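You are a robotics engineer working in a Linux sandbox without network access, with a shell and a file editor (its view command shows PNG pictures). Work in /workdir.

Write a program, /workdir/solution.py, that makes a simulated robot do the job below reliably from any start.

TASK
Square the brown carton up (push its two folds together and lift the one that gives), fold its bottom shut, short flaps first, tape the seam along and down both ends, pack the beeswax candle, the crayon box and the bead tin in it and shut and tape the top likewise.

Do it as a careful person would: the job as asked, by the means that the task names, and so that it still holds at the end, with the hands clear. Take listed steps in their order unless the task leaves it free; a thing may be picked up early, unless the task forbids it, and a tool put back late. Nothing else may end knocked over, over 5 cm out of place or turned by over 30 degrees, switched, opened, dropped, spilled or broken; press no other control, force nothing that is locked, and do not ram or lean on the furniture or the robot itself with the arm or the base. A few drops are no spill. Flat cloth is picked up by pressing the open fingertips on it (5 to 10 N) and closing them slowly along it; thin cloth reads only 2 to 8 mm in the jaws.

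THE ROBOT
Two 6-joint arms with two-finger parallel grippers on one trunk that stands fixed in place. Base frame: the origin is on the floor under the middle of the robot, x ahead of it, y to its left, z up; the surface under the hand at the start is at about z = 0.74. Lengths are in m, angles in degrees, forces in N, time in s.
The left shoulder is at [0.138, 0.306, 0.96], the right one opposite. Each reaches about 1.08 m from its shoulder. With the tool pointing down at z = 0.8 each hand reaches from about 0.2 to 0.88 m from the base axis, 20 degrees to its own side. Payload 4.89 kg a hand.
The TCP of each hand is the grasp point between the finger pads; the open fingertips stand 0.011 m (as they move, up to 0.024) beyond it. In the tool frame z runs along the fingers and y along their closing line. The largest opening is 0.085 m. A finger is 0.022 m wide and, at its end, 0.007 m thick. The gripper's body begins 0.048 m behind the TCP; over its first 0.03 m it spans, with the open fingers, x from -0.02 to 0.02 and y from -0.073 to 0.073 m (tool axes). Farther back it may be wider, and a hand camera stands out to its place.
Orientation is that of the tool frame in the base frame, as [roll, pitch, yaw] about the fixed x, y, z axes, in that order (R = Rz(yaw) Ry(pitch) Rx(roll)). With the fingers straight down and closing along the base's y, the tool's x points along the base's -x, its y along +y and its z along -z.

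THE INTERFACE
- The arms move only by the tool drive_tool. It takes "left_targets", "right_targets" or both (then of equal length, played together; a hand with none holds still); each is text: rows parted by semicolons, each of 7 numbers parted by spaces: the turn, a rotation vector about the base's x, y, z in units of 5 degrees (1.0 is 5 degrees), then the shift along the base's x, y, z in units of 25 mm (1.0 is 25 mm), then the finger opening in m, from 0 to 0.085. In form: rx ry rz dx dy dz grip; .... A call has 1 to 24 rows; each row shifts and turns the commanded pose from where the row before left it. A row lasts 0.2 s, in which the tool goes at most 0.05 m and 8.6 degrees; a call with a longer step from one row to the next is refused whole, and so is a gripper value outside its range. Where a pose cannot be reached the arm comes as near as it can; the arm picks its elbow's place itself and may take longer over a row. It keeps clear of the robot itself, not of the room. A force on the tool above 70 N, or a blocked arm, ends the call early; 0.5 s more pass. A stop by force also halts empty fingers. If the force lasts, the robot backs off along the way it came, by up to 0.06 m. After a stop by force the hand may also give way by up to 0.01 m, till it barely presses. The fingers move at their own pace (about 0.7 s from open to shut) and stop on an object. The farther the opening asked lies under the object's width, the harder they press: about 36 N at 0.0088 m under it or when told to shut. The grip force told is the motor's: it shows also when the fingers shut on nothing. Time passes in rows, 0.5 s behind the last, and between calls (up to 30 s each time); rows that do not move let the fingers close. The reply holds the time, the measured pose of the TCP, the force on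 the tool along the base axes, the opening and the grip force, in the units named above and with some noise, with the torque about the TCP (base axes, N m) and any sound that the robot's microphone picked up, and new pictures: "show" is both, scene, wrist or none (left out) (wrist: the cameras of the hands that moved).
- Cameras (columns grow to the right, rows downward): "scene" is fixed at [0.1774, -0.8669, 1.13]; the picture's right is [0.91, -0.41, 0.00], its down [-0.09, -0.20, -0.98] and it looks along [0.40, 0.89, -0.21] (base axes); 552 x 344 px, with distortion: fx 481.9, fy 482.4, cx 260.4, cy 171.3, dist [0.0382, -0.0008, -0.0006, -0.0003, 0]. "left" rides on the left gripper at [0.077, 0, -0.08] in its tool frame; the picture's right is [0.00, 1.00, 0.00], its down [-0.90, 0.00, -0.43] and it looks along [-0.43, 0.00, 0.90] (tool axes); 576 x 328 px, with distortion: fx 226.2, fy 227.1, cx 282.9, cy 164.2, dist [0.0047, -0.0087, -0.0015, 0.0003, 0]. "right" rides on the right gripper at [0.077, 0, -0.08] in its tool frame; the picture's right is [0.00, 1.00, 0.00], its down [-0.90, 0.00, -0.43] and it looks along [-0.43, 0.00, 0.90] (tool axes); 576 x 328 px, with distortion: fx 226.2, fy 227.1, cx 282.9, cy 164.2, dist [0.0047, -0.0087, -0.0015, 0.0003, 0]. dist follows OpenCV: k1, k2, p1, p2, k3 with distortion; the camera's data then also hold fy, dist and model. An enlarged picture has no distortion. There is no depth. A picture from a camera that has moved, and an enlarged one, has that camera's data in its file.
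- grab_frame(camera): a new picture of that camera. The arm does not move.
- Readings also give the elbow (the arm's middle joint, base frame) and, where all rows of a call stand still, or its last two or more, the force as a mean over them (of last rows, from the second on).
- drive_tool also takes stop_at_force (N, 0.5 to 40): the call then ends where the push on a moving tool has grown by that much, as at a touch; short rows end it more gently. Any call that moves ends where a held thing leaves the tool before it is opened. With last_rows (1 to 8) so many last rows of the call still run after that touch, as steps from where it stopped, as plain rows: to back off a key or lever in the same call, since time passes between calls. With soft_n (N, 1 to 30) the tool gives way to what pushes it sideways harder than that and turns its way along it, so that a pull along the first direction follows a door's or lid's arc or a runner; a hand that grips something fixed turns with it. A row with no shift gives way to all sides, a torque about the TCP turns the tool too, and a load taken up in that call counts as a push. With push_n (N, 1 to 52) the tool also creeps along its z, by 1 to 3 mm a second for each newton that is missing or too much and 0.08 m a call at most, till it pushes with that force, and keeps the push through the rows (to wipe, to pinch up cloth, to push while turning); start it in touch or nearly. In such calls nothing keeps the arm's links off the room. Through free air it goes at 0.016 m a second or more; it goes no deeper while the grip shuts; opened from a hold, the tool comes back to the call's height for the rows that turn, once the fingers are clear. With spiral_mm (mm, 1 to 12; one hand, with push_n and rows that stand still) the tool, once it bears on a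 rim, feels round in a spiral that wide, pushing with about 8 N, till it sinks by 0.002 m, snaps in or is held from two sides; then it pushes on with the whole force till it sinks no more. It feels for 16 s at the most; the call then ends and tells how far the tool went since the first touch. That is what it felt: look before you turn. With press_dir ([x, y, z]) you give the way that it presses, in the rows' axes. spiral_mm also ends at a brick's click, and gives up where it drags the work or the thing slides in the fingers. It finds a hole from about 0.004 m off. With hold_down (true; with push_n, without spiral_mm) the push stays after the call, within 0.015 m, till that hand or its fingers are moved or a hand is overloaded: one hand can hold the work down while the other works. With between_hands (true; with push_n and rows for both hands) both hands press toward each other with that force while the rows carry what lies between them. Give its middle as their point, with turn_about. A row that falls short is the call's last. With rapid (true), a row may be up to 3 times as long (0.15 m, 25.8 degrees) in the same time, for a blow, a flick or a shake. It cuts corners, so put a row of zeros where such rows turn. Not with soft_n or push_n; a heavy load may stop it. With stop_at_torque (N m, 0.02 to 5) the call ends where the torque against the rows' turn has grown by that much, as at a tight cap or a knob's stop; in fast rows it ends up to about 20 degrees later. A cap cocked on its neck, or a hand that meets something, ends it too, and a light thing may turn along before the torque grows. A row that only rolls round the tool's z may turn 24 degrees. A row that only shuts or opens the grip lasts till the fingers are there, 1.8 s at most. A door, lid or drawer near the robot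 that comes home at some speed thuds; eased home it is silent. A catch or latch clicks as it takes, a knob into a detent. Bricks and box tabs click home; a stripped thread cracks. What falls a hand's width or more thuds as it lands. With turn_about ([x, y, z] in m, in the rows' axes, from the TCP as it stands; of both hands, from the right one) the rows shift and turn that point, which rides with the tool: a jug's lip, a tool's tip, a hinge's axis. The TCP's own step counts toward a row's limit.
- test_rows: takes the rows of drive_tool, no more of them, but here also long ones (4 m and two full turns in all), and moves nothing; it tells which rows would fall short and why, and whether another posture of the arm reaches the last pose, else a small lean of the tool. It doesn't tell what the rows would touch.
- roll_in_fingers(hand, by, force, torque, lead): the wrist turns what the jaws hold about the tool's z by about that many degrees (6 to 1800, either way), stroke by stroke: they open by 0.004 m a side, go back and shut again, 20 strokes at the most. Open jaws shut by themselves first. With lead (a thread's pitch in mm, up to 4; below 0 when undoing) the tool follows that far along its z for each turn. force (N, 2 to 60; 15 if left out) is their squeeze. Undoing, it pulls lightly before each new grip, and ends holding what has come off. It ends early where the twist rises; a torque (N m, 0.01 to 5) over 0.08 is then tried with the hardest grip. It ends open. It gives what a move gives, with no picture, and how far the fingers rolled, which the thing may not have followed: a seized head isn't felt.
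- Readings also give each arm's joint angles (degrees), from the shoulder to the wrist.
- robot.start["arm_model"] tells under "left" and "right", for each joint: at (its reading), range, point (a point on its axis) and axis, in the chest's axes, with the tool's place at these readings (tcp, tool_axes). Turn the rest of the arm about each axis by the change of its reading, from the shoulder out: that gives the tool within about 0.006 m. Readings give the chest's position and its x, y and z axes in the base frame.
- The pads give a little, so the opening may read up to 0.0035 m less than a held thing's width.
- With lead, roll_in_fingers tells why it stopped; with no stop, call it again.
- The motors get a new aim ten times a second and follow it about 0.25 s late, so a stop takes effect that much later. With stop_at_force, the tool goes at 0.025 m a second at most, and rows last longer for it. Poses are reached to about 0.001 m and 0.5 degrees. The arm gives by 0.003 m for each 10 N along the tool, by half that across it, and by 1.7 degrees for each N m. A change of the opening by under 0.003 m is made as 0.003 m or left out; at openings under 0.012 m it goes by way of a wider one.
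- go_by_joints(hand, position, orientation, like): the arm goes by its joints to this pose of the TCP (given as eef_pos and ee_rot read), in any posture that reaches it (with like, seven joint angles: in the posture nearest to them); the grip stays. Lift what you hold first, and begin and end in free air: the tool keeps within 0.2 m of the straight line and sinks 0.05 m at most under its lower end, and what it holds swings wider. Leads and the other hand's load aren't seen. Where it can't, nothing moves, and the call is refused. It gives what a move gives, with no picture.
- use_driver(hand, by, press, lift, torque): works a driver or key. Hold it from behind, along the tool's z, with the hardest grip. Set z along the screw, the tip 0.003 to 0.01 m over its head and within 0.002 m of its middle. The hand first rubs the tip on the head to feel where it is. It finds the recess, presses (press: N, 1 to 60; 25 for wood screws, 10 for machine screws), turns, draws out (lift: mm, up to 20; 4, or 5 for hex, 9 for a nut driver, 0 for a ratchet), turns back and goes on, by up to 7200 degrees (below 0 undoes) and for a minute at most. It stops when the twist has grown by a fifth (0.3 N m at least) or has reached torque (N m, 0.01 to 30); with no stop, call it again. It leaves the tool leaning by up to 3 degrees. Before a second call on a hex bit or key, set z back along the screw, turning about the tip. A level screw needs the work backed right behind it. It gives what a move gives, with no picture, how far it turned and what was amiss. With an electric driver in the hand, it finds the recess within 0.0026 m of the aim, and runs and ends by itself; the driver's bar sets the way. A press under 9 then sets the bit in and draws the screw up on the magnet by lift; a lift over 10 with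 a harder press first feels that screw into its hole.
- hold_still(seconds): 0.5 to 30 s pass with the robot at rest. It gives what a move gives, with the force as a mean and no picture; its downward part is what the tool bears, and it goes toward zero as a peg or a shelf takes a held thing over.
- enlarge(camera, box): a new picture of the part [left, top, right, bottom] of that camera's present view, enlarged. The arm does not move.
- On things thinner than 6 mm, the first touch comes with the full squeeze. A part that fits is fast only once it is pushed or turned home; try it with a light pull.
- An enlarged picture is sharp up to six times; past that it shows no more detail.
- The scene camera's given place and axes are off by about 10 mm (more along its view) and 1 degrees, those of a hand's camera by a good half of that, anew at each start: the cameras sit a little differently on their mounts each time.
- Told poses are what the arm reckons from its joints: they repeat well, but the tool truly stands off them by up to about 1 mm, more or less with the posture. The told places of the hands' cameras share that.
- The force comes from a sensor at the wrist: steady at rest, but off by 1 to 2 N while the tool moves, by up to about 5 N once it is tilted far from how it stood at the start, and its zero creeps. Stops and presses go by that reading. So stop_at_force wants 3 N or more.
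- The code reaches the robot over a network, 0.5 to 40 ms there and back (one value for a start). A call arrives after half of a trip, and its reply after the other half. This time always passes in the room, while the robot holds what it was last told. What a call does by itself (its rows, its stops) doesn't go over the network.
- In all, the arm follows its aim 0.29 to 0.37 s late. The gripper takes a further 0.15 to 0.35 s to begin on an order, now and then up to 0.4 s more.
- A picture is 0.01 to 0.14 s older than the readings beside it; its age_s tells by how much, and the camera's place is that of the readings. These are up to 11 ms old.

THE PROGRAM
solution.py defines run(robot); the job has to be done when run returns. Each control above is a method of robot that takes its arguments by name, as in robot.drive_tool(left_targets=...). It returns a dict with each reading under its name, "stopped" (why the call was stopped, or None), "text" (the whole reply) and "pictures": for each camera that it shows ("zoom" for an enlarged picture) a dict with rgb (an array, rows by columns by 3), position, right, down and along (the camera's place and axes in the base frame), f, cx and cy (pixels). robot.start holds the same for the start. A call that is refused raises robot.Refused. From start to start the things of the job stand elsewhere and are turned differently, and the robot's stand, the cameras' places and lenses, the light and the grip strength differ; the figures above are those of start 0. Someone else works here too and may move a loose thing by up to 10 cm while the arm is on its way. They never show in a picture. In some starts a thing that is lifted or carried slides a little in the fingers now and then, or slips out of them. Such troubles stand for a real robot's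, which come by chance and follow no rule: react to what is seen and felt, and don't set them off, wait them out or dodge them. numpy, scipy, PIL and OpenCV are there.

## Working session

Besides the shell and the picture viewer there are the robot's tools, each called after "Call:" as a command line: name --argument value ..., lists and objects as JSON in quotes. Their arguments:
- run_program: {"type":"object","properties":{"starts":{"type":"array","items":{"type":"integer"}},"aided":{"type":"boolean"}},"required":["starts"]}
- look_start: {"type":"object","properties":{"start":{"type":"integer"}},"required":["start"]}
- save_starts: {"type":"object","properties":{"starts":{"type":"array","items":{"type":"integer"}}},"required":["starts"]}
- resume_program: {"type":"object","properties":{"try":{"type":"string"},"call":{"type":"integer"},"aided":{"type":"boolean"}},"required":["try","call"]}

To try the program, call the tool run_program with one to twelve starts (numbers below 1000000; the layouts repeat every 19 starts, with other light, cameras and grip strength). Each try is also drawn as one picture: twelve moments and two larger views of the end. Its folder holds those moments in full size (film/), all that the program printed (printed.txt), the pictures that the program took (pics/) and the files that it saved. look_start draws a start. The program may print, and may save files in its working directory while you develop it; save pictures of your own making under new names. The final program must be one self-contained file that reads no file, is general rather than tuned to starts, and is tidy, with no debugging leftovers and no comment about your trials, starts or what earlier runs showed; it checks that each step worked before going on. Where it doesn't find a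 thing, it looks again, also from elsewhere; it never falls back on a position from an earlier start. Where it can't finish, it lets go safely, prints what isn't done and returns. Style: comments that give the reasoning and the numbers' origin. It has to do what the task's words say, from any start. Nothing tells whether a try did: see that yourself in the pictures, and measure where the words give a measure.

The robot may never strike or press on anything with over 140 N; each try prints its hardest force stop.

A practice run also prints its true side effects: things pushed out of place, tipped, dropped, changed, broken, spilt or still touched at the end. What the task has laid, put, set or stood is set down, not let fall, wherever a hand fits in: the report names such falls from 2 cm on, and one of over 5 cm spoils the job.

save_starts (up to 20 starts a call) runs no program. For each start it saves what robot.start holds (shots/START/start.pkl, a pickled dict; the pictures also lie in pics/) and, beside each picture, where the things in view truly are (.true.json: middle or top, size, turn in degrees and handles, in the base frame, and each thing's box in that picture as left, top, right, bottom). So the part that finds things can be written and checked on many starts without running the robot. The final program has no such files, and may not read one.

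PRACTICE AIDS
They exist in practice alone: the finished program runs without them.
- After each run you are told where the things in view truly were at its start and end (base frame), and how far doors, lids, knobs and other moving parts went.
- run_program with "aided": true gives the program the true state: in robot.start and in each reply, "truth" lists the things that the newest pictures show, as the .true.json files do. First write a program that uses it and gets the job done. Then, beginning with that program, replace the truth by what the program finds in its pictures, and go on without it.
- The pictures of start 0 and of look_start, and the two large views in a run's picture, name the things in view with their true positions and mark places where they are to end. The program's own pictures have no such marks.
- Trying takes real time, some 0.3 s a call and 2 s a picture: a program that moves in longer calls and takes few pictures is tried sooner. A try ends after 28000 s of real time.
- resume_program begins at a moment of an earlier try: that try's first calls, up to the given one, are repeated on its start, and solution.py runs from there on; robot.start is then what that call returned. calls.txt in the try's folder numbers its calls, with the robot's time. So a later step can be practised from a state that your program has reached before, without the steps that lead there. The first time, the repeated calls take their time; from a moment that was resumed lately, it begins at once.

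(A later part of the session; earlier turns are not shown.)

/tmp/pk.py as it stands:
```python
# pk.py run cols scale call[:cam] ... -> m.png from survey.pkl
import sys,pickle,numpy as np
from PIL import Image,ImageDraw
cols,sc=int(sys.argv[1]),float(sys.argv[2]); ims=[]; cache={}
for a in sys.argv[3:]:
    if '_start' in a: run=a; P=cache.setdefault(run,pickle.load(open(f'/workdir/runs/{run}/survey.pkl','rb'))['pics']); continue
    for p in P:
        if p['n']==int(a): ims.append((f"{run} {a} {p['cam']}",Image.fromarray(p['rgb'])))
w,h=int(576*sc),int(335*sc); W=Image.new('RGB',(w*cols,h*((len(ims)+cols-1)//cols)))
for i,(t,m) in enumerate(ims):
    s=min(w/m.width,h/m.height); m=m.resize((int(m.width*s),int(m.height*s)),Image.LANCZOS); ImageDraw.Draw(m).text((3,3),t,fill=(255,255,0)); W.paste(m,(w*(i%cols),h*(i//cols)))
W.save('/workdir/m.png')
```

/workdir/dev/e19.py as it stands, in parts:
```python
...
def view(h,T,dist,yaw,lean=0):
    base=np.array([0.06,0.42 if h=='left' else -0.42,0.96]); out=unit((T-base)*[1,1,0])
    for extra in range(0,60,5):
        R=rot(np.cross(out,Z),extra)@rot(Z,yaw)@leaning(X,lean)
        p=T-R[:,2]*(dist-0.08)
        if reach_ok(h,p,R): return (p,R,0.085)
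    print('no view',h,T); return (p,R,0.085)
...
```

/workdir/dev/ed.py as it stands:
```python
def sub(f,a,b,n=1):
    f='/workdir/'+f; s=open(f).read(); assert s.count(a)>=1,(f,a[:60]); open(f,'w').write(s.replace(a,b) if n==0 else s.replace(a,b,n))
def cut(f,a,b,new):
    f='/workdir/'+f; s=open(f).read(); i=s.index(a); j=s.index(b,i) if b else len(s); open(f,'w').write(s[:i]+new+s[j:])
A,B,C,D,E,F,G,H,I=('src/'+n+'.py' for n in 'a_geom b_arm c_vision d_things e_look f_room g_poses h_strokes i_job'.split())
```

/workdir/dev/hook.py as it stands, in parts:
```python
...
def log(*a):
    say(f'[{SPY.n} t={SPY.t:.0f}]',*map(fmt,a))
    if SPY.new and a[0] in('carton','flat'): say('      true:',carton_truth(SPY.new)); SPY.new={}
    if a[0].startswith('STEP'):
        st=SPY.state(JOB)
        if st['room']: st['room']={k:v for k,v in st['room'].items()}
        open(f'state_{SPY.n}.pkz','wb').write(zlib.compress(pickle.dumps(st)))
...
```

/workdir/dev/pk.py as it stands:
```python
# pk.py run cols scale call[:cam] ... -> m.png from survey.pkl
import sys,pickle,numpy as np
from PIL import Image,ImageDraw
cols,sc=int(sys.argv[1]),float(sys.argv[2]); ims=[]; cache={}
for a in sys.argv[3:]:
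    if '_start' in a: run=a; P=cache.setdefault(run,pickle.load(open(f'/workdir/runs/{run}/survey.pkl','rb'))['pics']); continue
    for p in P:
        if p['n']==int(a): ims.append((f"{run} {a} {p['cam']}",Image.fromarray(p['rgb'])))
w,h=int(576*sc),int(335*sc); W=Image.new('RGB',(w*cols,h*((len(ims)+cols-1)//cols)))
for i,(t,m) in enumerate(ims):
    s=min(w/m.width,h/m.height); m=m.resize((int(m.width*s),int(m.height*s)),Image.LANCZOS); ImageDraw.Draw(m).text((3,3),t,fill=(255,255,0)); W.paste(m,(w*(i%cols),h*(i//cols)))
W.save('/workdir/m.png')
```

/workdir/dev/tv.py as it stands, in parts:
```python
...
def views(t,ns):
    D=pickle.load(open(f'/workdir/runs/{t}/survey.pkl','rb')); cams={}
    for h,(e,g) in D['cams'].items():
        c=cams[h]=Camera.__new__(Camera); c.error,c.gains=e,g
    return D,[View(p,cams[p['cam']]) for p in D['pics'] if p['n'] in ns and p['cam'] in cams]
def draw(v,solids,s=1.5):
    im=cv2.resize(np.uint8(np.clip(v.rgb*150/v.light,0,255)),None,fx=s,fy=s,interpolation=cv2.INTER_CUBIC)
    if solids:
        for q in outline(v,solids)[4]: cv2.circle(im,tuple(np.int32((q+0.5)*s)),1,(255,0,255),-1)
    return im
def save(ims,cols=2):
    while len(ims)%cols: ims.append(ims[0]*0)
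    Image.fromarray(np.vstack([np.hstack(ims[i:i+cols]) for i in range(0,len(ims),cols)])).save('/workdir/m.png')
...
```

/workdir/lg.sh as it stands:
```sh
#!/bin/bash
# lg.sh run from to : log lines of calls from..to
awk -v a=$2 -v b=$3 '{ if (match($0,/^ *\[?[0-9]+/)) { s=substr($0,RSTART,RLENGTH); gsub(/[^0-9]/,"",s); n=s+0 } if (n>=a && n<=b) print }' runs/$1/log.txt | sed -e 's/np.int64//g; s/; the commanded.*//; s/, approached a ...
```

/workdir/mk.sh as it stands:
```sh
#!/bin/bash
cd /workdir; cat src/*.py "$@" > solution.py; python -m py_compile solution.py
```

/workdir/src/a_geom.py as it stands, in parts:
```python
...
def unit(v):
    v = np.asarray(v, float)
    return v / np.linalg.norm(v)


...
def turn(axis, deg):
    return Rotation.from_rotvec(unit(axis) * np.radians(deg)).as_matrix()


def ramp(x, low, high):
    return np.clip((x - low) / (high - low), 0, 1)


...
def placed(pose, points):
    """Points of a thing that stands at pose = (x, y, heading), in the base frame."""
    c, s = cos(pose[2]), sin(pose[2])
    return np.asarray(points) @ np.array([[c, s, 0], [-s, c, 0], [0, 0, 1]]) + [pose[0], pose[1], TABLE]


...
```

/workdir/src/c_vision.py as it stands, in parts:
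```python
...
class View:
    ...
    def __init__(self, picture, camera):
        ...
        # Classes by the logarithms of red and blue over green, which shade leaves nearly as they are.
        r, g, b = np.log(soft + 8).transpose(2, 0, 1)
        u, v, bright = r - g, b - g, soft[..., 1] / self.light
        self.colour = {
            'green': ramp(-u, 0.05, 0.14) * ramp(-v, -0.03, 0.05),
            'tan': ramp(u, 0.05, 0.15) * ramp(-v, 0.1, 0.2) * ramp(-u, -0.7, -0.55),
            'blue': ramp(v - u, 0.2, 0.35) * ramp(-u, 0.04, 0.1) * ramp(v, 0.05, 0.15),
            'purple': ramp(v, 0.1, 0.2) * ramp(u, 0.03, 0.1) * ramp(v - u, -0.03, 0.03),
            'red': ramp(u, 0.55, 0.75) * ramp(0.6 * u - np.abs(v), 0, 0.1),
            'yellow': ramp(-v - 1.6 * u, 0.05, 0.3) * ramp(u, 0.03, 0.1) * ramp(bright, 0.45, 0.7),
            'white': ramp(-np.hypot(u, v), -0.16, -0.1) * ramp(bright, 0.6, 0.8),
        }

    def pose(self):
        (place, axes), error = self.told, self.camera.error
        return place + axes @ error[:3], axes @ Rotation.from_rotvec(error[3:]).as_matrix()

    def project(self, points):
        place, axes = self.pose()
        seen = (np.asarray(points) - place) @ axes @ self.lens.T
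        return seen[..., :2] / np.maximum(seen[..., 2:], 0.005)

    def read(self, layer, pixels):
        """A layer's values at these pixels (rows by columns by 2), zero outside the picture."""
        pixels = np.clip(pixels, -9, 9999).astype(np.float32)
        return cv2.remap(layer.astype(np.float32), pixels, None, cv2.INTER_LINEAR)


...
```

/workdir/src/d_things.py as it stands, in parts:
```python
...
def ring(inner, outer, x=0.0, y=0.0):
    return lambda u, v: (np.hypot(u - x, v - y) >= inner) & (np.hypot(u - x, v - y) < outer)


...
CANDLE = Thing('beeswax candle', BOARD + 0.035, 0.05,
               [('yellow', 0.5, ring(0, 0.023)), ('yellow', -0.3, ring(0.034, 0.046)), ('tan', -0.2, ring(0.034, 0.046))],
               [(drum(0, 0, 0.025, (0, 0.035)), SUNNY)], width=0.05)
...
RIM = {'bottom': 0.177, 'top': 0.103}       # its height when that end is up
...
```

```bash
cd /workdir && cat > /tmp/t27.py <<'E'
import sys,re,glob; sys.path.insert(0,'/workdir/dev')
from tv import *
ims=[]
for s,n in ((39,241),(41,249),(42,316),(43,247),(46,354),(47,310),(49,241),(51,294)):
    D,V=views(f'049_start{s}',[n]); v=V[0]; c=D['job']['places']
    soft=cv2.GaussianBlur(v.rgb,(0,0),0.8); r,g,b=np.log(soft+8).transpose(2,0,1); o=f'{s} light={v.light:.0f}'
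    for name,dz,off in (('beeswax candle',0.042,0),('crayon box',0.037,0),('crayon box',0.007,0.05)):
        q=v.project(placed(c[name],[0,off,dz])); i,j=int(q[1]),int(q[0]); sl=np.s_[i-3:i+4,j-3:j+4]
        o+=f' | u={(r-g)[sl].mean():.2f} v={(b-g)[sl].mean():.2f} br={soft[...,1][sl].mean()/v.light:.2f}'
    print(o); q=np.int32(v.project(placed(c['bead tin'],[0,0,0.04])))
    ims.append(draw(v,None,2)[max(2*q[1]-180,0):max(2*q[1]-180,0)+360,2*q[0]-160:2*q[0]+160])
save(ims,4)
E
python /tmp/t27.py
```

```text
39 light=168 | u=0.38 v=-2.02 br=0.38 | u=0.24 v=0.09 br=0.87 | u=0.33 v=-0.83 br=0.39
41 light=153 | u=0.39 v=-2.04 br=0.36 | u=0.23 v=0.12 br=0.59 | u=0.39 v=-1.24 br=0.18
42 light=140 | u=0.40 v=-1.85 br=0.32 | u=0.27 v=0.16 br=0.55 | u=0.41 v=-1.21 br=0.16
43 light=161 | u=0.37 v=-2.14 br=0.40 | u=0.21 v=0.16 br=0.71 | u=0.31 v=-1.09 br=0.26
46 light=133 | u=0.38 v=-2.05 br=0.51 | u=0.18 v=0.11 br=1.07 | u=0.33 v=-0.81 br=0.40
47 light=122 | u=0.41 v=-1.73 br=0.31 | u=0.19 v=0.15 br=0.71 | u=0.32 v=-0.96 br=0.24
49 light=169 | u=0.38 v=-1.87 br=0.37 | u=0.21 v=0.13 br=0.75 | u=0.31 v=-0.86 br=0.32
51 light=122 | u=0.41 v=-1.82 br=0.37 | u=0.20 v=0.17 br=0.86 | u=0.39 v=-1.18 br=0.21
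```

View /workdir/m.png

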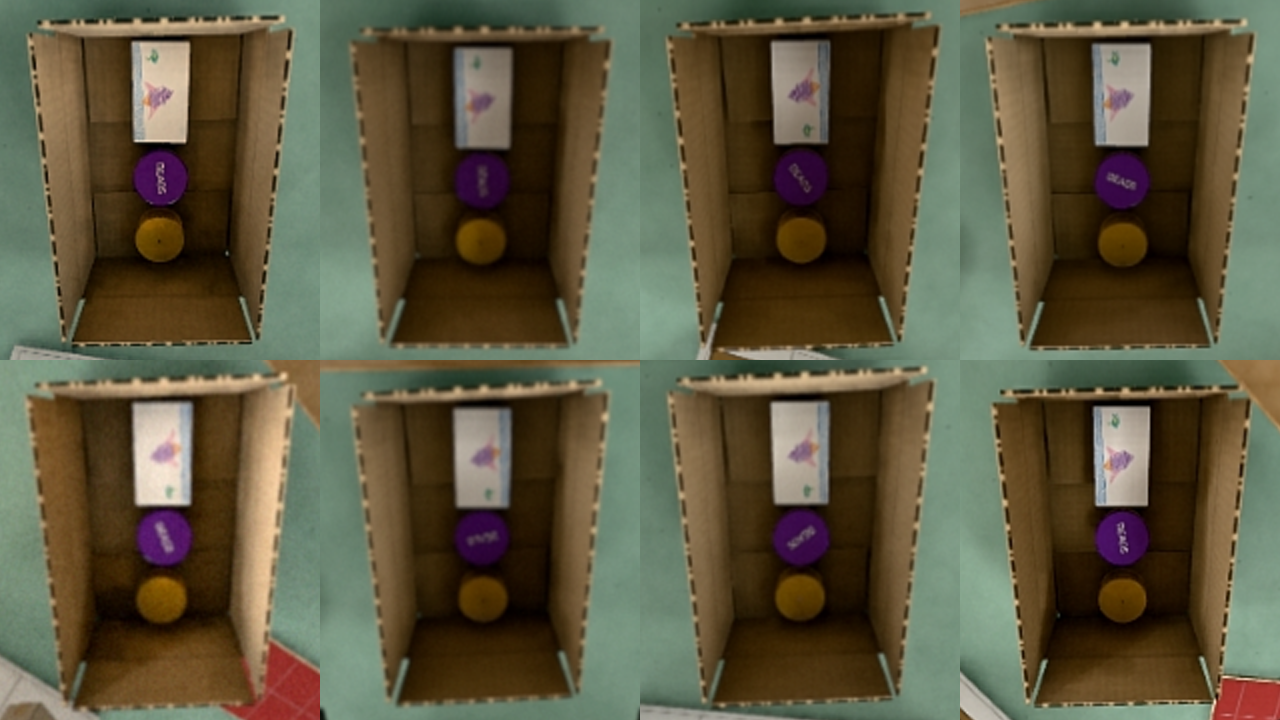

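```bash
cd /workdir && python - <<'P'
import sys; sys.path.insert(0,'dev')
from ed import *
sub(C,"""            'red': ramp(u, 0.55, 0.75) * ramp(0.6 * u - np.abs(v), 0, 0.1),
            'yellow': ramp(-v - 1.6 * u, 0.05, 0.3) * ramp(u, 0.03, 0.1) * ramp(bright, 0.45, 0.7),
            'white': ramp(-np.hypot(u, v), -0.16, -0.1) * ramp(bright, 0.6, 0.8),
""","""            'yellow': ramp(u, 0.03, 0.1) * np.maximum(ramp(-v - 1.6 * u, 0.05, 0.3) * ramp(bright, 0.45, 0.7),
                                                      ramp(-v - 1.6 * u, 0.65, 0.95)),      # in the light, or in the shade
            'white': ramp(-np.hypot(u - 0.04, v + 0.04), -0.22, -0.15) * ramp(bright, 0.45, 0.65),
""")
sub(D,"[('yellow', 0.5, ring(0, 0.023)), ('yellow', -0.3, ring(0.034, 0.046)), ('tan', -0.2, ring(0.034, 0.046))]","[('yellow', 0.5, ring(0, 0.023)), ('yellow', -0.5, ring(0.031, 0.043))]")
P
grep -n "'red'" src/*.py; ./mk.sh dev/hook.py;python /tmp/t26.py
```

```text
beeswax candle [(array([-0.018, -0.025, -0.   ]), array([0.018, 0.025, 0.05 ]))]
crayon box [(array([-0.042, -0.025,  0.   ]), array([0.042, 0.025, 0.03 ])), (array([-0.042, -0.015,  0.   ]), array([0.042, 0.015, 0.05 ]))]
bead tin [(array([-0.015, -0.027, -0.   ]), array([0.015, 0.027, 0.054]))]
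049_start39 | beesw 181 0.99/1.00 0.94/0.64 | beesw 197 0.82/0.75 0.77/0.59 | crayo 203 0.82/1.00 0.20/0.00! 0.22/0.00! | crayo 219 0.91/1.00 0.21/0.00! 0.23/0.00! | bead  225 1.00/1.00 0.89/0.60 | bead  241 0.88/1.00 0.77/0.60
049_start41 | beesw 172 1.00/1.00 0.94/0.74 | beesw 188 0.99/0.72 0.95/0.48 | crayo 194 0.86/1.00 0.21/0.11! 0.23/0.00! | crayo 210 0.93/1.00 0.20/0.00! 0.23/0.00! | bead  216 1.00/1.00 0.89/0.64 | bead  249 0.86/1.00 0.72/0.55
049_start42 | beesw 256 1.00/1.00 0.94/0.66 | beesw 272 0.98/0.73 0.94/0.57 | crayo 278 0.87/1.00 0.20/0.00! 0.22/0.00! | crayo 294 0.93/1.00 0.21/0.00! 0.23/0.00! | bead  300 1.00/1.00 0.89/0.62 | bead  316 0.81/1.00 0.68/0.76
049_start43 | beesw 187 0.99/1.00 0.93/0.84 | beesw 203 0.95/0.74 0.91/0.66 | crayo 209 0.90/1.00 0.21/0.00! 0.23/0.00! | crayo 225 0.93/1.00 0.18/0.00! 0.21/0.00! | bead  231 1.00/1.00 0.89/0.65 | bead  247 0.96/1.00 0.84/0.54
049_start44 | beesw 175 0.99/0.92 0.95/0.68 | beesw 191 0.94/0.90 0.91/0.55 | crayo 197 0.86/1.00 0.20/0.00! 0.22/0.32! | crayo 213 0.92/1.00 0.21/0.00! 0.22/0.00! | bead  219 1.00/1.00 0.88/0.62 | bead  235 0.85/1.00 0.72/0.52
049_start46 | beesw 277 1.00/1.00 0.95/0.82 | beesw 293 0.94/0.87 0.89/0.61 | crayo 299 0.91/1.00 0.18/0.00! 0.21/0.00! | crayo 315 0.94/1.00 0.21/0.00! 0.22/0.00! | bead  321 1.00/1.00 0.90/0.69 | bead  354 0.97/1.00 0.87/0.62
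049_start47 | beesw 250 1.00/1.00 0.94/0.74 | beesw 266 0.91/0.68 0.92/0.64 | crayo 272 0.91/1.00 0.21/0.00! 0.23/0.00! | crayo 288 0.94/1.00 0.21/0.00! 0.23/0.00! | bead  294 1.00/1.00 0.87/0.68 | bead  310 0.96/1.00 0.85/0.64
049_start49 | beesw 181 1.00/1.00 0.94/0.70 | beesw 197 0.98/0.77 0.94/0.52 | crayo 203 0.89/1.00 0.20/0.00! 0.22/0.00! | crayo 219 0.93/1.00 0.21/0.00! 0.23/0.00! | bead  225 1.00/1.00 0.88/0.60 | bead  241 0.96/1.00 0.83/0.57
049_start51 | beesw 184 0.98/1.00 0.93/0.75 | beesw 216 0.89/0.98 0.88/0.64 | crayo 222 0.94/1.00 0.18/0.00! 0.25/0.28! | crayo 255 0.93/1.00 0.21/0.00! 0.23/0.00! | bead  261 0.99/1.00 0.90/0.55 | bead  294 1.00/1.00 0.90/0.55
```

```bash
cd /workdir && python dev/cal2.py 049 | cut -c1-150; grep -h "\] tape \[" runs/049_*/log.txt | sed 's/0\./\./g; s/, / /g' | cut -c1-130; ./lg.sh 049_start46 165 176 120; python dev/pk.py 2 1.3 049_start46 165 166 170 174
```

```text
049_start39 c=0.97 5s tape(0.7,-2.3) bees(1.1,-0.5) cray(0.9,-0.7) bead(1.7,0.4) flat(1.0,-0.3) hover [ 4.7 -1.4] -> [-1.3 -2.3]
049_start40 c=0.97 5s tape(1.5,-0.2) bees(-0.5,-0.8) cray(0.3,-0.6) bead(0.9,0.4) flat(1.1,0.3) hover [1.1 0.1] -> [2.6 0.7]
049_start41 c=0.97 5s tape(0.5,-0.5) bees(-0.6,-0.0) cray(-0.6,0.5) bead(1.3,0.7) flat(0.0,1.6) hover [-0.4  0.9] -> [-0.4 -0.7]
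049_start42 c=0.97 5s tape(1.4,-2.4) bees(0.3,-1.1) cray(0.8,-0.5) bead(1.2,-0.6) flat(-0.6,-0.4) hover [-5.1 -0.2] -> [-0.8 -3.2]
049_start43 c=0.97 5s tape(2.1,-0.2) bees(0.0,-0.6) cray(0.6,-0.2) bead(0.4,0.0) flat(0.8,1.1) hover [1.3 0.3] -> [3.1 0.1]
049_start44 c=0.96 5s tape(2.5,0.2) bees(-1.4,0.3) cray(-0.7,0.7) bead(-0.2,0.9) flat(1.2,1.4) hover [1.9 1.3] -> [3.  1.6]
049_start45 c=0.98 5s tape(1.7,-1.3) bees(-1.6,-1.0) cray(-1.1,-1.5) bead(-0.7,-1.2) flat(-1.2,0.1) hover 
049_start46 c=0.95 5s tape(0.4,-0.4) bees(-0.1,2.4) cray(-0.2,2.3) bead(0.5,1.2) flat(0.2,3.1) hover [4.6 0.6] -> [ 0.8 -0.7]
049_start47 c=0.97 5s tape(1.3,0.0) bees(-0.3,1.2) cray(-0.3,1.6) bead(0.4,2.0) flat(-0.3,2.0) hover [4.6 0.7] -> [ 0.2 -1.1]
049_start48 c=0.97 5s tape(-0.4,-1.4) bees(-2.5,0.1) cray(-1.9,0.3) bead(-1.2,0.1) flat(-1.9,0.8) hover [11.4  0.5] -> [-2.  -1.7]
049_start49 c=0.97 5s tape(1.7,-0.9) bees(0.4,0.1) cray(-0.3,-0.4) bead(0.9,0.1) flat(0.8,0.5) hover [6.9 0.9] -> [3.5 0.1]
049_start51 c=0.99 5s tape(-0.2,-2.2) bees(-0.7,-0.2) cray(-0.1,-0.4) bead(1.0,0.1) flat(0.9,0.1) hover [ 6.5 -0.2] -> [ 3.5 -1.2]
[148 t=280] tape [.76 .83 .9 .92 .93 .87 .75 .77 .79 1.26 1.27 .92 .96 1.01 1.23 1.15 1.19]
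[342 t=633] tape [.68 .74 .8 .88 .92 .91 .84 .77 .7 1.33 1.39 .96 .95 .9 1.26 1.13 1.09]
[156 t=299] tape [.93 .86 .85 .89 .94 .99 1.0 .95 .82 1.33 1.34 .91 .85 .86 1.29 1.22 1.21]
[141 t=271] tape [.71 .61 .72 .78 .85 .94 1.07 1.14 1.23 1.26 1.21 .9 .89 .93 1.26 1.24 1.22]
[345 t=639] tape [.77 .62 .61 .76 .81 .89 1.03 1.14 1.23 1.29 1.26 .79 .83 .73 1.25 1.22 1.17]
[148 t=279] tape [.71 .95 1.91 .86 1.18 1.29 1.46 .95 .98 1.54 .35 .03 .06 .08 .01 .01 .01]
[223 t=424] tape [.79 .85 .94 .98 1.0 .93 .76 .83 .78 1.3 1.35 .88 .89 .86 1.3 1.25 1.25]
[421 t=785] tape [.32 .92 2.15 1.67 1.25 1.26 1.46 .9 .96 .83 .35 .09 .11 .09 .05 .04 .02]
[502 t=936] tape [.72 .6 .73 .86 .92 .93 .88 1.07 1.2 1.26 1.29 .7 .74 .75 1.43 1.31 1.26]
[157 t=290] tape [.68 .58 .6 .9 .96 1.05 1.09 1.15 1.25 1.28 1.24 1.05 1.0 .98 1.25 1.21 1.16]
[348 t=638] tape [.62 .53 .52 .95 1.0 1.08 1.13 1.2 1.24 1.33 1.31 1.04 1.04 .93 1.26 1.22 1.16]
[143 t=271] tape [.9 .98 1.05 1.06 1.06 .99 .82 .83 .78 .66 1.31 .55 .91 .91 1.19 1.12 1.17]
[333 t=618] tape [.91 .97 1.04 1.08 1.08 .98 .83 1.03 1.17 1.3 1.33 .62 .88 .83 1.37 1.34 1.29]
[175 t=322] tape [1.01 .92 .88 .68 .02 .03 .55 .95 .23 .16 .29 1.14 1.18 1.21 .41 .31 .34]
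[248 t=468] tape [1.0 .92 .89 .87 .87 .92 .92 .92 .63 1.41 1.49 1.32 1.16 1.21 1.3 1.41 1.33]
[450 t=852] tape [1.01 .89 .75 .52 .45 .43 .57 .44 .49 1.33 1.45 .78 1.09 1.1 1.43 1.38 1.36]
[140 t=265] tape [.43 .66 1.89 .62 .63 .74 .98 .6 .59 .47 .26 .07 .03 .03 .02 .0 .0]
[220 t=418] tape [.59 .66 .75 .84 .91 .91 .87 .89 .78 1.23 1.3 .64 .96 1.0 1.19 1.15 1.13]
[406 t=760] tape [.56 .63 .74 .85 .91 .93 .88 .91 .81 1.2 1.26 .68 1.0 .94 1.25 1.17 1.05]
[164 t=306] tape [.51 .89 1.65 .86 1.28 1.33 1.38 .96 .91 .69 .34 .01 .07 .01 .01 .01 .0]
[150 t=286] tape [.81 .84 .91 .94 .93 .89 .77 .81 .74 1.23 1.27 .67 .96 .94 1.26 1.22 1.26]
[351 t=651] tape [.45 .87 1.9 1.88 .92 1.07 1.25 .79 1.69 .49 .25 .04 .09 .07 .02 .02 .04]
[433 t=808] tape [.76 .78 .83 .89 .93 .93 .99 1.11 1.2 1.28 1.25 .71 .98 .94 1.36 1.32 1.22]
[153 t=294] tape [1.01 1.01 .89 .7 .75 .8 .73 .81 .81 1.11 1.27 1.1 1.23 1.26 1.29 1.24 1.2]
[392 t=736] tape [.93 .67 .57 .48 .48 .63 .8 .83 .78 1.14 1.27 .97 1.0 1.07 1.32 1.27 1.21]
[166 t=304] carton bottom folded [0.6539, -0.3295, 1.8216, 1.4215, 51.257, 61.3603, 87.0028, 86.7871] 0.6872
      true: backB=90 backW=92 frontB=90 frontT=2 leftB=90 leftT=0 leftW=88 rightB=90 rightT=0 rightW=88 c=[0.654, -0.255
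[166 t=304] carton bottom shut [0.6539, -0.3291, 1.7217, 1.2314, 89.8944, 90.151, 90.0065, 89.9934] 0.7123
[175 t=322] tape [1.01, 0.92, 0.88, 0.68, 0.02, 0.03, 0.55, 0.95, 0.23, 0.16, 0.29, 1.14, 1.18, 1.21, 0.41, 0.31, 0.34]
```

```bash
cd /workdir && ./lg.sh 049_start46 85 164 110 | grep -v "true:\|carton" | cut -c1-110 | head -70
```

```text
[85 t=155] lowered True [0.0006, -0.0004, 0.0011]
[90 t=162] measure tape gun [0.477, -0.6269, -68.6459] [-0.0004, 0.0021, -2.6459] 0.9872
[90 t=162] measure tape gun [0.4518, -0.6571, -68.2431] [-0.0306, -0.0281, -20.2431] 0.9211
[90 t=162] measure tape gun [0.4634, -0.6243, -69.3174] [0.011, 0.0047, 2.6826] 0.479
[90 t=162] recognise tape gun [[[0.477, -0.6269, -68.6459], 0.9727], [[0.4518, -0.6571, -68.2431], 0.7173], [[
[93 t=167] measure tape gun [0.4796, -0.6323, -68.2552] [0.0026, -0.0054, 0.3907] 0.9846
[93 t=167] measure tape gun [0.4794, -0.6316, -68.2452] [0.0023, -0.0047, 0.4008] 0.8952
[96 t=174] gripped tape gun 0.0221
[101 t=182] STEP gun
[105 t=191] bear 13 {'left': 16} {'left': 0.9}
[105 t=191] variants 90 40 38 -90
       gun c=[-5.5 -0.7  4.4] handle=[-98.4 -17.7  -2. ] roller_z=14.0 [0.84, -0.337, 1.008] -91.0 87
[108 t=197]  |l p=0.5633,-0.3277,0.9369 e=-0.6,0.5,6.5 a=0.5 F=2.1,1.6,8.5 w=71.1 |r p=0.8232,-0.3332,1.0546 e
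[110 t=200] bear 5.7 {'right': 5.7} {'right': -0.1791}
[112 t=203] bear 5.7 {'right': 5.5209} {'right': 1.5186}
[113 t=204] bear 5.7 {'right': 7.0394} {'right': 0.1129}
[115 t=207] bear 5.7 {'right': 7.1523} {'right': 0.799}
[119 t=214] bear 7 {'right': 7} {'right': 0.4072}
[121 t=217] bear 7 {'right': 7.4072} {'right': 1.801}
[122 t=218] bear 7 {'right': 9.2082} {'right': -0.6064}
[124 t=221] bear 7 {'right': 8.6018} {'right': 1.7069}
[125 t=222] bear 7 {'right': 10.3087} {'right': -0.7788}
[128 t=231] bear 6 {'right': -2} {'right': 7.8}
[129 t=232] bear 6 {'right': 5.0} {'right': 7.7}
[130 t=234] bear 6 {'right': 12.0} {'right': 1.3}
[131 t=235] bear 6 {'right': 13.3} {'right': 0.3}
    132 heard: rip
[133 t=239] bear 6 {'right': 6} {'right': 0.8}
    134 stopped in row 4 (left hand): the held thing left the tool
    138 heard: rip
[140 t=257] bear 13 {'left': 13} {'left': 3.9}
[141 t=258] bear 13 {'left': 16.9} {'left': -0.4}
[142 t=260] bear 6 {'right': 6} {'right': -0.1}
    143 heard: snap, rip
[144 t=264] bear 6 {'right': 6} {'right': 1.1}
[144 t=264] slid -0.0094
    145 heard: rip
    146 heard: rip
[147 t=271] bear 6 {'right': 6} {'right': 0.8089}
    148 heard: rip
[149 t=274] bear 6 {'right': 6.8089} {'right': 0.4932}
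    150 heard: rip
[151 t=277] bear 6 {'right': 7.3021} {'right': 0.2893}
[153 t=279] bear 6 {'right': 7.5914} {'right': -0.1949}
       gun c=[-5.1 -0.9  4.9] handle=[-98.9 -16.6  -1.6] roller_z=14.7 [0.453, -0.331, 0.985] -6.0 88
[154 t=279]  |l p=0.7164,-0.2883,0.9425 e=1.4,0.9,7.2 a=0.7 F=0.8,-0.3,12.4 w=0.0 |r p=0.4064,-0.3252,1.0023 e
    155 heard: snap
    159 stopped in row 10 (right hand): the force on the tool changed by as much as was asked
[160 t=294] lowered True [-0.0015, -0.0, -0.0019]
```

View /workdir/m.png

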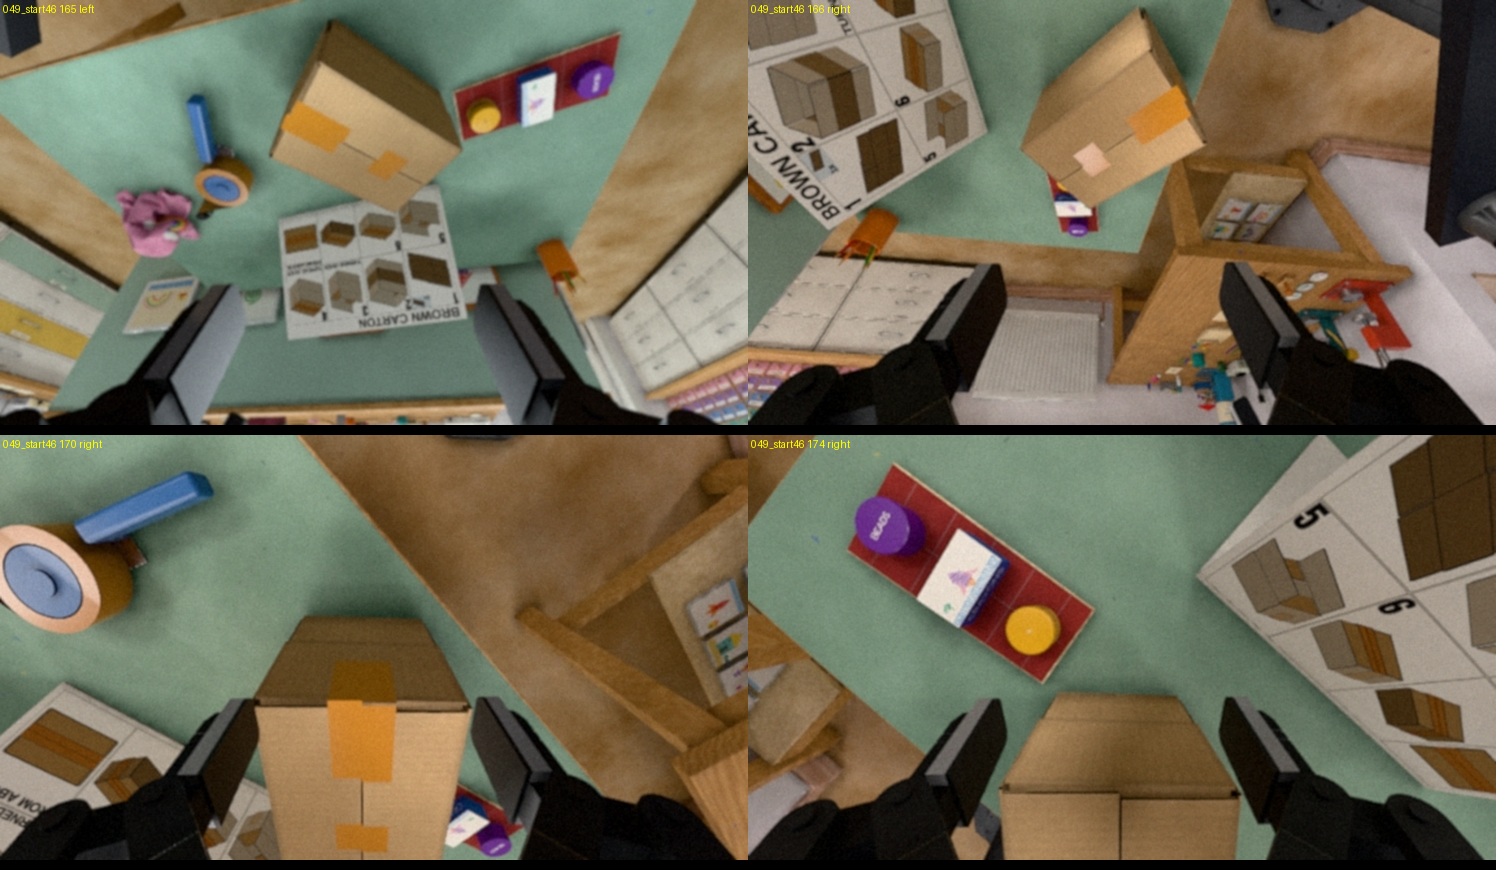

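```bash
cd /workdir && cat > /tmp/t28.py <<'E'
import sys,re,glob; sys.path.insert(0,'/workdir/dev')
from tv import *
def contrast(view, frame, point, normal):
    points = placed(frame, point + np.outer((-0.016, -0.011, 0.011, 0.016, -0.037, -0.032, 0.032, 0.037), Y))
    pixels = view.project(points)[None]
    if view.read(view.free, pixels).min() < 0.99 or unit(view.pose()[0] - points[0]) @ turn(Z, frame[2]) @ normal < 0.3:
        return np.zeros((2,2))
    c = np.log(view.read(cv2.GaussianBlur(view.rgb, (0, 0), 1), pixels)[0] + 8).reshape(2,2,2,3).mean(axis=2)
    d=c[0]-c[1]
    return np.array([d[:,0]-d[:,2], np.linalg.norm(d,axis=1)])
for d in sorted(glob.glob(f'/workdir/runs/{sys.argv[1]}*')):
    t=d.split('/')[-1]; L=open(d+'/log.txt').read()
    for m in re.finditer(r'\[(\d+) t=\d+\] carton (\w+) folded (\[.*?\]) (\S+)\n(?:.*true.*\n)?.*carton \w+ shut (\[.*?\]) (\S+)\n(?:    .*\n)*\[(\d+) t=\d+\] tape \[',L):
        a,b=int(m[1]),int(m[7]); D,V=views(t,range(a-1,b+1)); fr=np.array(eval(m[3] if float(m[4])>float(m[6]) else m[5]))[:3]; top=RIM[m[2]]+0.0045
        spots = [([x, 0, top], Z) for x in np.linspace(-0.1, 0.1, 11)]+[([side * 0.114, 0, top - down], side * X) for side in (-1, 1) for down in (0.012, 0.026, 0.04)]
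        c=np.array([np.max([contrast(v,fr,*s) for v in V],axis=0).min(axis=1) for s in spots])
        f=lambda x:' '.join('%2d'%round(10*y) for y in x)
        print(t[-2:],b,f(c[:,0]),'|',f(c[:,1]))
E
python /tmp/t28.py 049
```

```text
39 148  7  8  8  9  9  9  8  8  8 13 13 10 11 10 13 12 13 |  6  7  8  8  9  8  7  7  7 12 13  9  9  9 12 11 11
39 342  6  7  7  8  9  9  9  8  7 13 13 11 11 10 12 12 12 |  5  6  7  8  9  9  8  8  6 13 13  9  9  8 12 11 11
40 156  8  8  8  8  9 10 10 10  9 13 13 10 10 10 14 13 13 |  8  7  7  7  8  9  9  9  8 13 13  9  9  9 13 12 12
41 141  4  5  6  7  8  9 11 12 13 13 13 11 10 10 13 13 13 |  6  5  6  6  7  9 10 11 12 13 12  9  9  9 12 12 12
41 345  4  4  5  7  8  9 10 11 12 13 13  9  9  9 13 13 12 |  6  5  5  6  7  8 10 11 12 13 12  8  8  7 12 12 11
42 148  0  1  7  0  0  0  0  0  0  5  0  0  0  0  0  0  0 |  2  8 15  4  2  5 16  9  8 10  2  0  1  1  1  0  0
42 223  7  8  9  9 10  9  8  9  8 13 13 10  9  9 14 13 13 |  6  7  8  9  9  9  8  8  7 12 13  9  8  8 12 12 12
42 421  0  1  7  4  0  0  0  0  0  1  0  0  0  0  0  0  0 |  3  6 18 15  4  6 13  8  8  9  2  1  1  1  0  0  0
42 502  4  5  6  8  9  9  9 10 12 13 13  9  8  8 13 14 13 |  6  5  6  7  8  9  8 10 11 12 12  7  7  7 12 13 12
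43 157  6  5  7  9  9 10 11 12 12 13 13 11 11 11 13 13 12 |  5  4  7  8  8  9 10 11 12 13 12 10 10  9 12 12 11
43 348  5  4  7  9 10 10 11 12 13 13 13 11 11 10 14 13 12 |  5  3  6  8  9 10 10 11 12 13 13 10 10  9 13 12 12
44 143  8  9 10 10 11 10  9  9  8  6 14  3  8  9 13 12 13 |  8  9  9 10 10  9  8  8  7  5 13  6  7  8 12 11 12
44 333  8  9 10 10 11 10  9 10 12 13 14  6  9 10 14 14 14 |  8  8 10 10 10  9  8 10 12 13 13  5  8  8 13 13 13
46 175 10  9  8  4  0  0  5  9  1  0  1 12 11 12  1  1  1 | 10  8  7  4  1  0  5  8  0  1  3 11 10 11  1  1  2
46 450 10  9  7  4  3  3  5  1  0 12 12  9 12 12 13 13 13 | 10  8  6  3  2  4  6  2  3 12 13  7 11 11 13 12 12
47 140  0  0  5  0  0  0  0  0  0  1  1  0  0  0  0  0  0 |  5  7 18  4  8  5  8  4  9  6  2  1  0  0  0  0  0
47 220  5  5  6  8  9  9  9  9  8 12 13  5  9  9 13 12 12 |  4  5  6  7  8  8  9  9  7 12 12  4  8  8 11 11 11
47 406  5  5  6  7  8  9  9  9  8 12 12  5 11 11 13 12 11 |  4  4  6  7  8  8  9  9  8 12 12  4 10  9 12 11 10
48 164  0  0  4  0  0  0  0  0  0  0  0  0  0  0  0  0  0 |  7  8 14  7  3  3 18  6  6  7  3  0  0  0  0  0  0
49 150  7  8  9  9  9  9  8  8  7 13 13  6 11 10 13 13 13 |  7  7  8  9  8  8  8  8  6 12 13  5  9  9 12 12 12
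49 351  0  0  5  6  0  0  0  0  6  0  0  0  0  0  0  0  0 |  5  7 15 17  2  3 14  8 15  7  2  0  0  0  1  0  0
49 433  7  7  8  9  9  9 10 11 12 13 13  8 12 11 14 14 13 |  6  7  7  8  9  9  9 11 12 13 12  6 10  9 13 13 12
51 153 10  9  8  6  7  7  7  6  5 11 12 12 14 13 13 12 13 | 10  8  7  5  6  7  8  7  7 11 13  9 13 11 12 12 12
51 392 10  7  5  4  4  4  4  3  3 11 12 11 10 11 13 13 12 |  9  6  5  3  5  8  8  8  7 11 12  9  9 10 12 12 11
```

```bash
cd /workdir && grep -n "grab_frame" runs/049_start46/calls.txt | sed -n '/^44[0-9]\|^45[0-1]/p' | cut -c1-60; python dev/pk.py 2 1.3 049_start46 $(seq 439 450)
```

```text
440:440 830.8 s grab_frame
444:444 838.1 s grab_frame
449:449 849.4 s grab_frame
```

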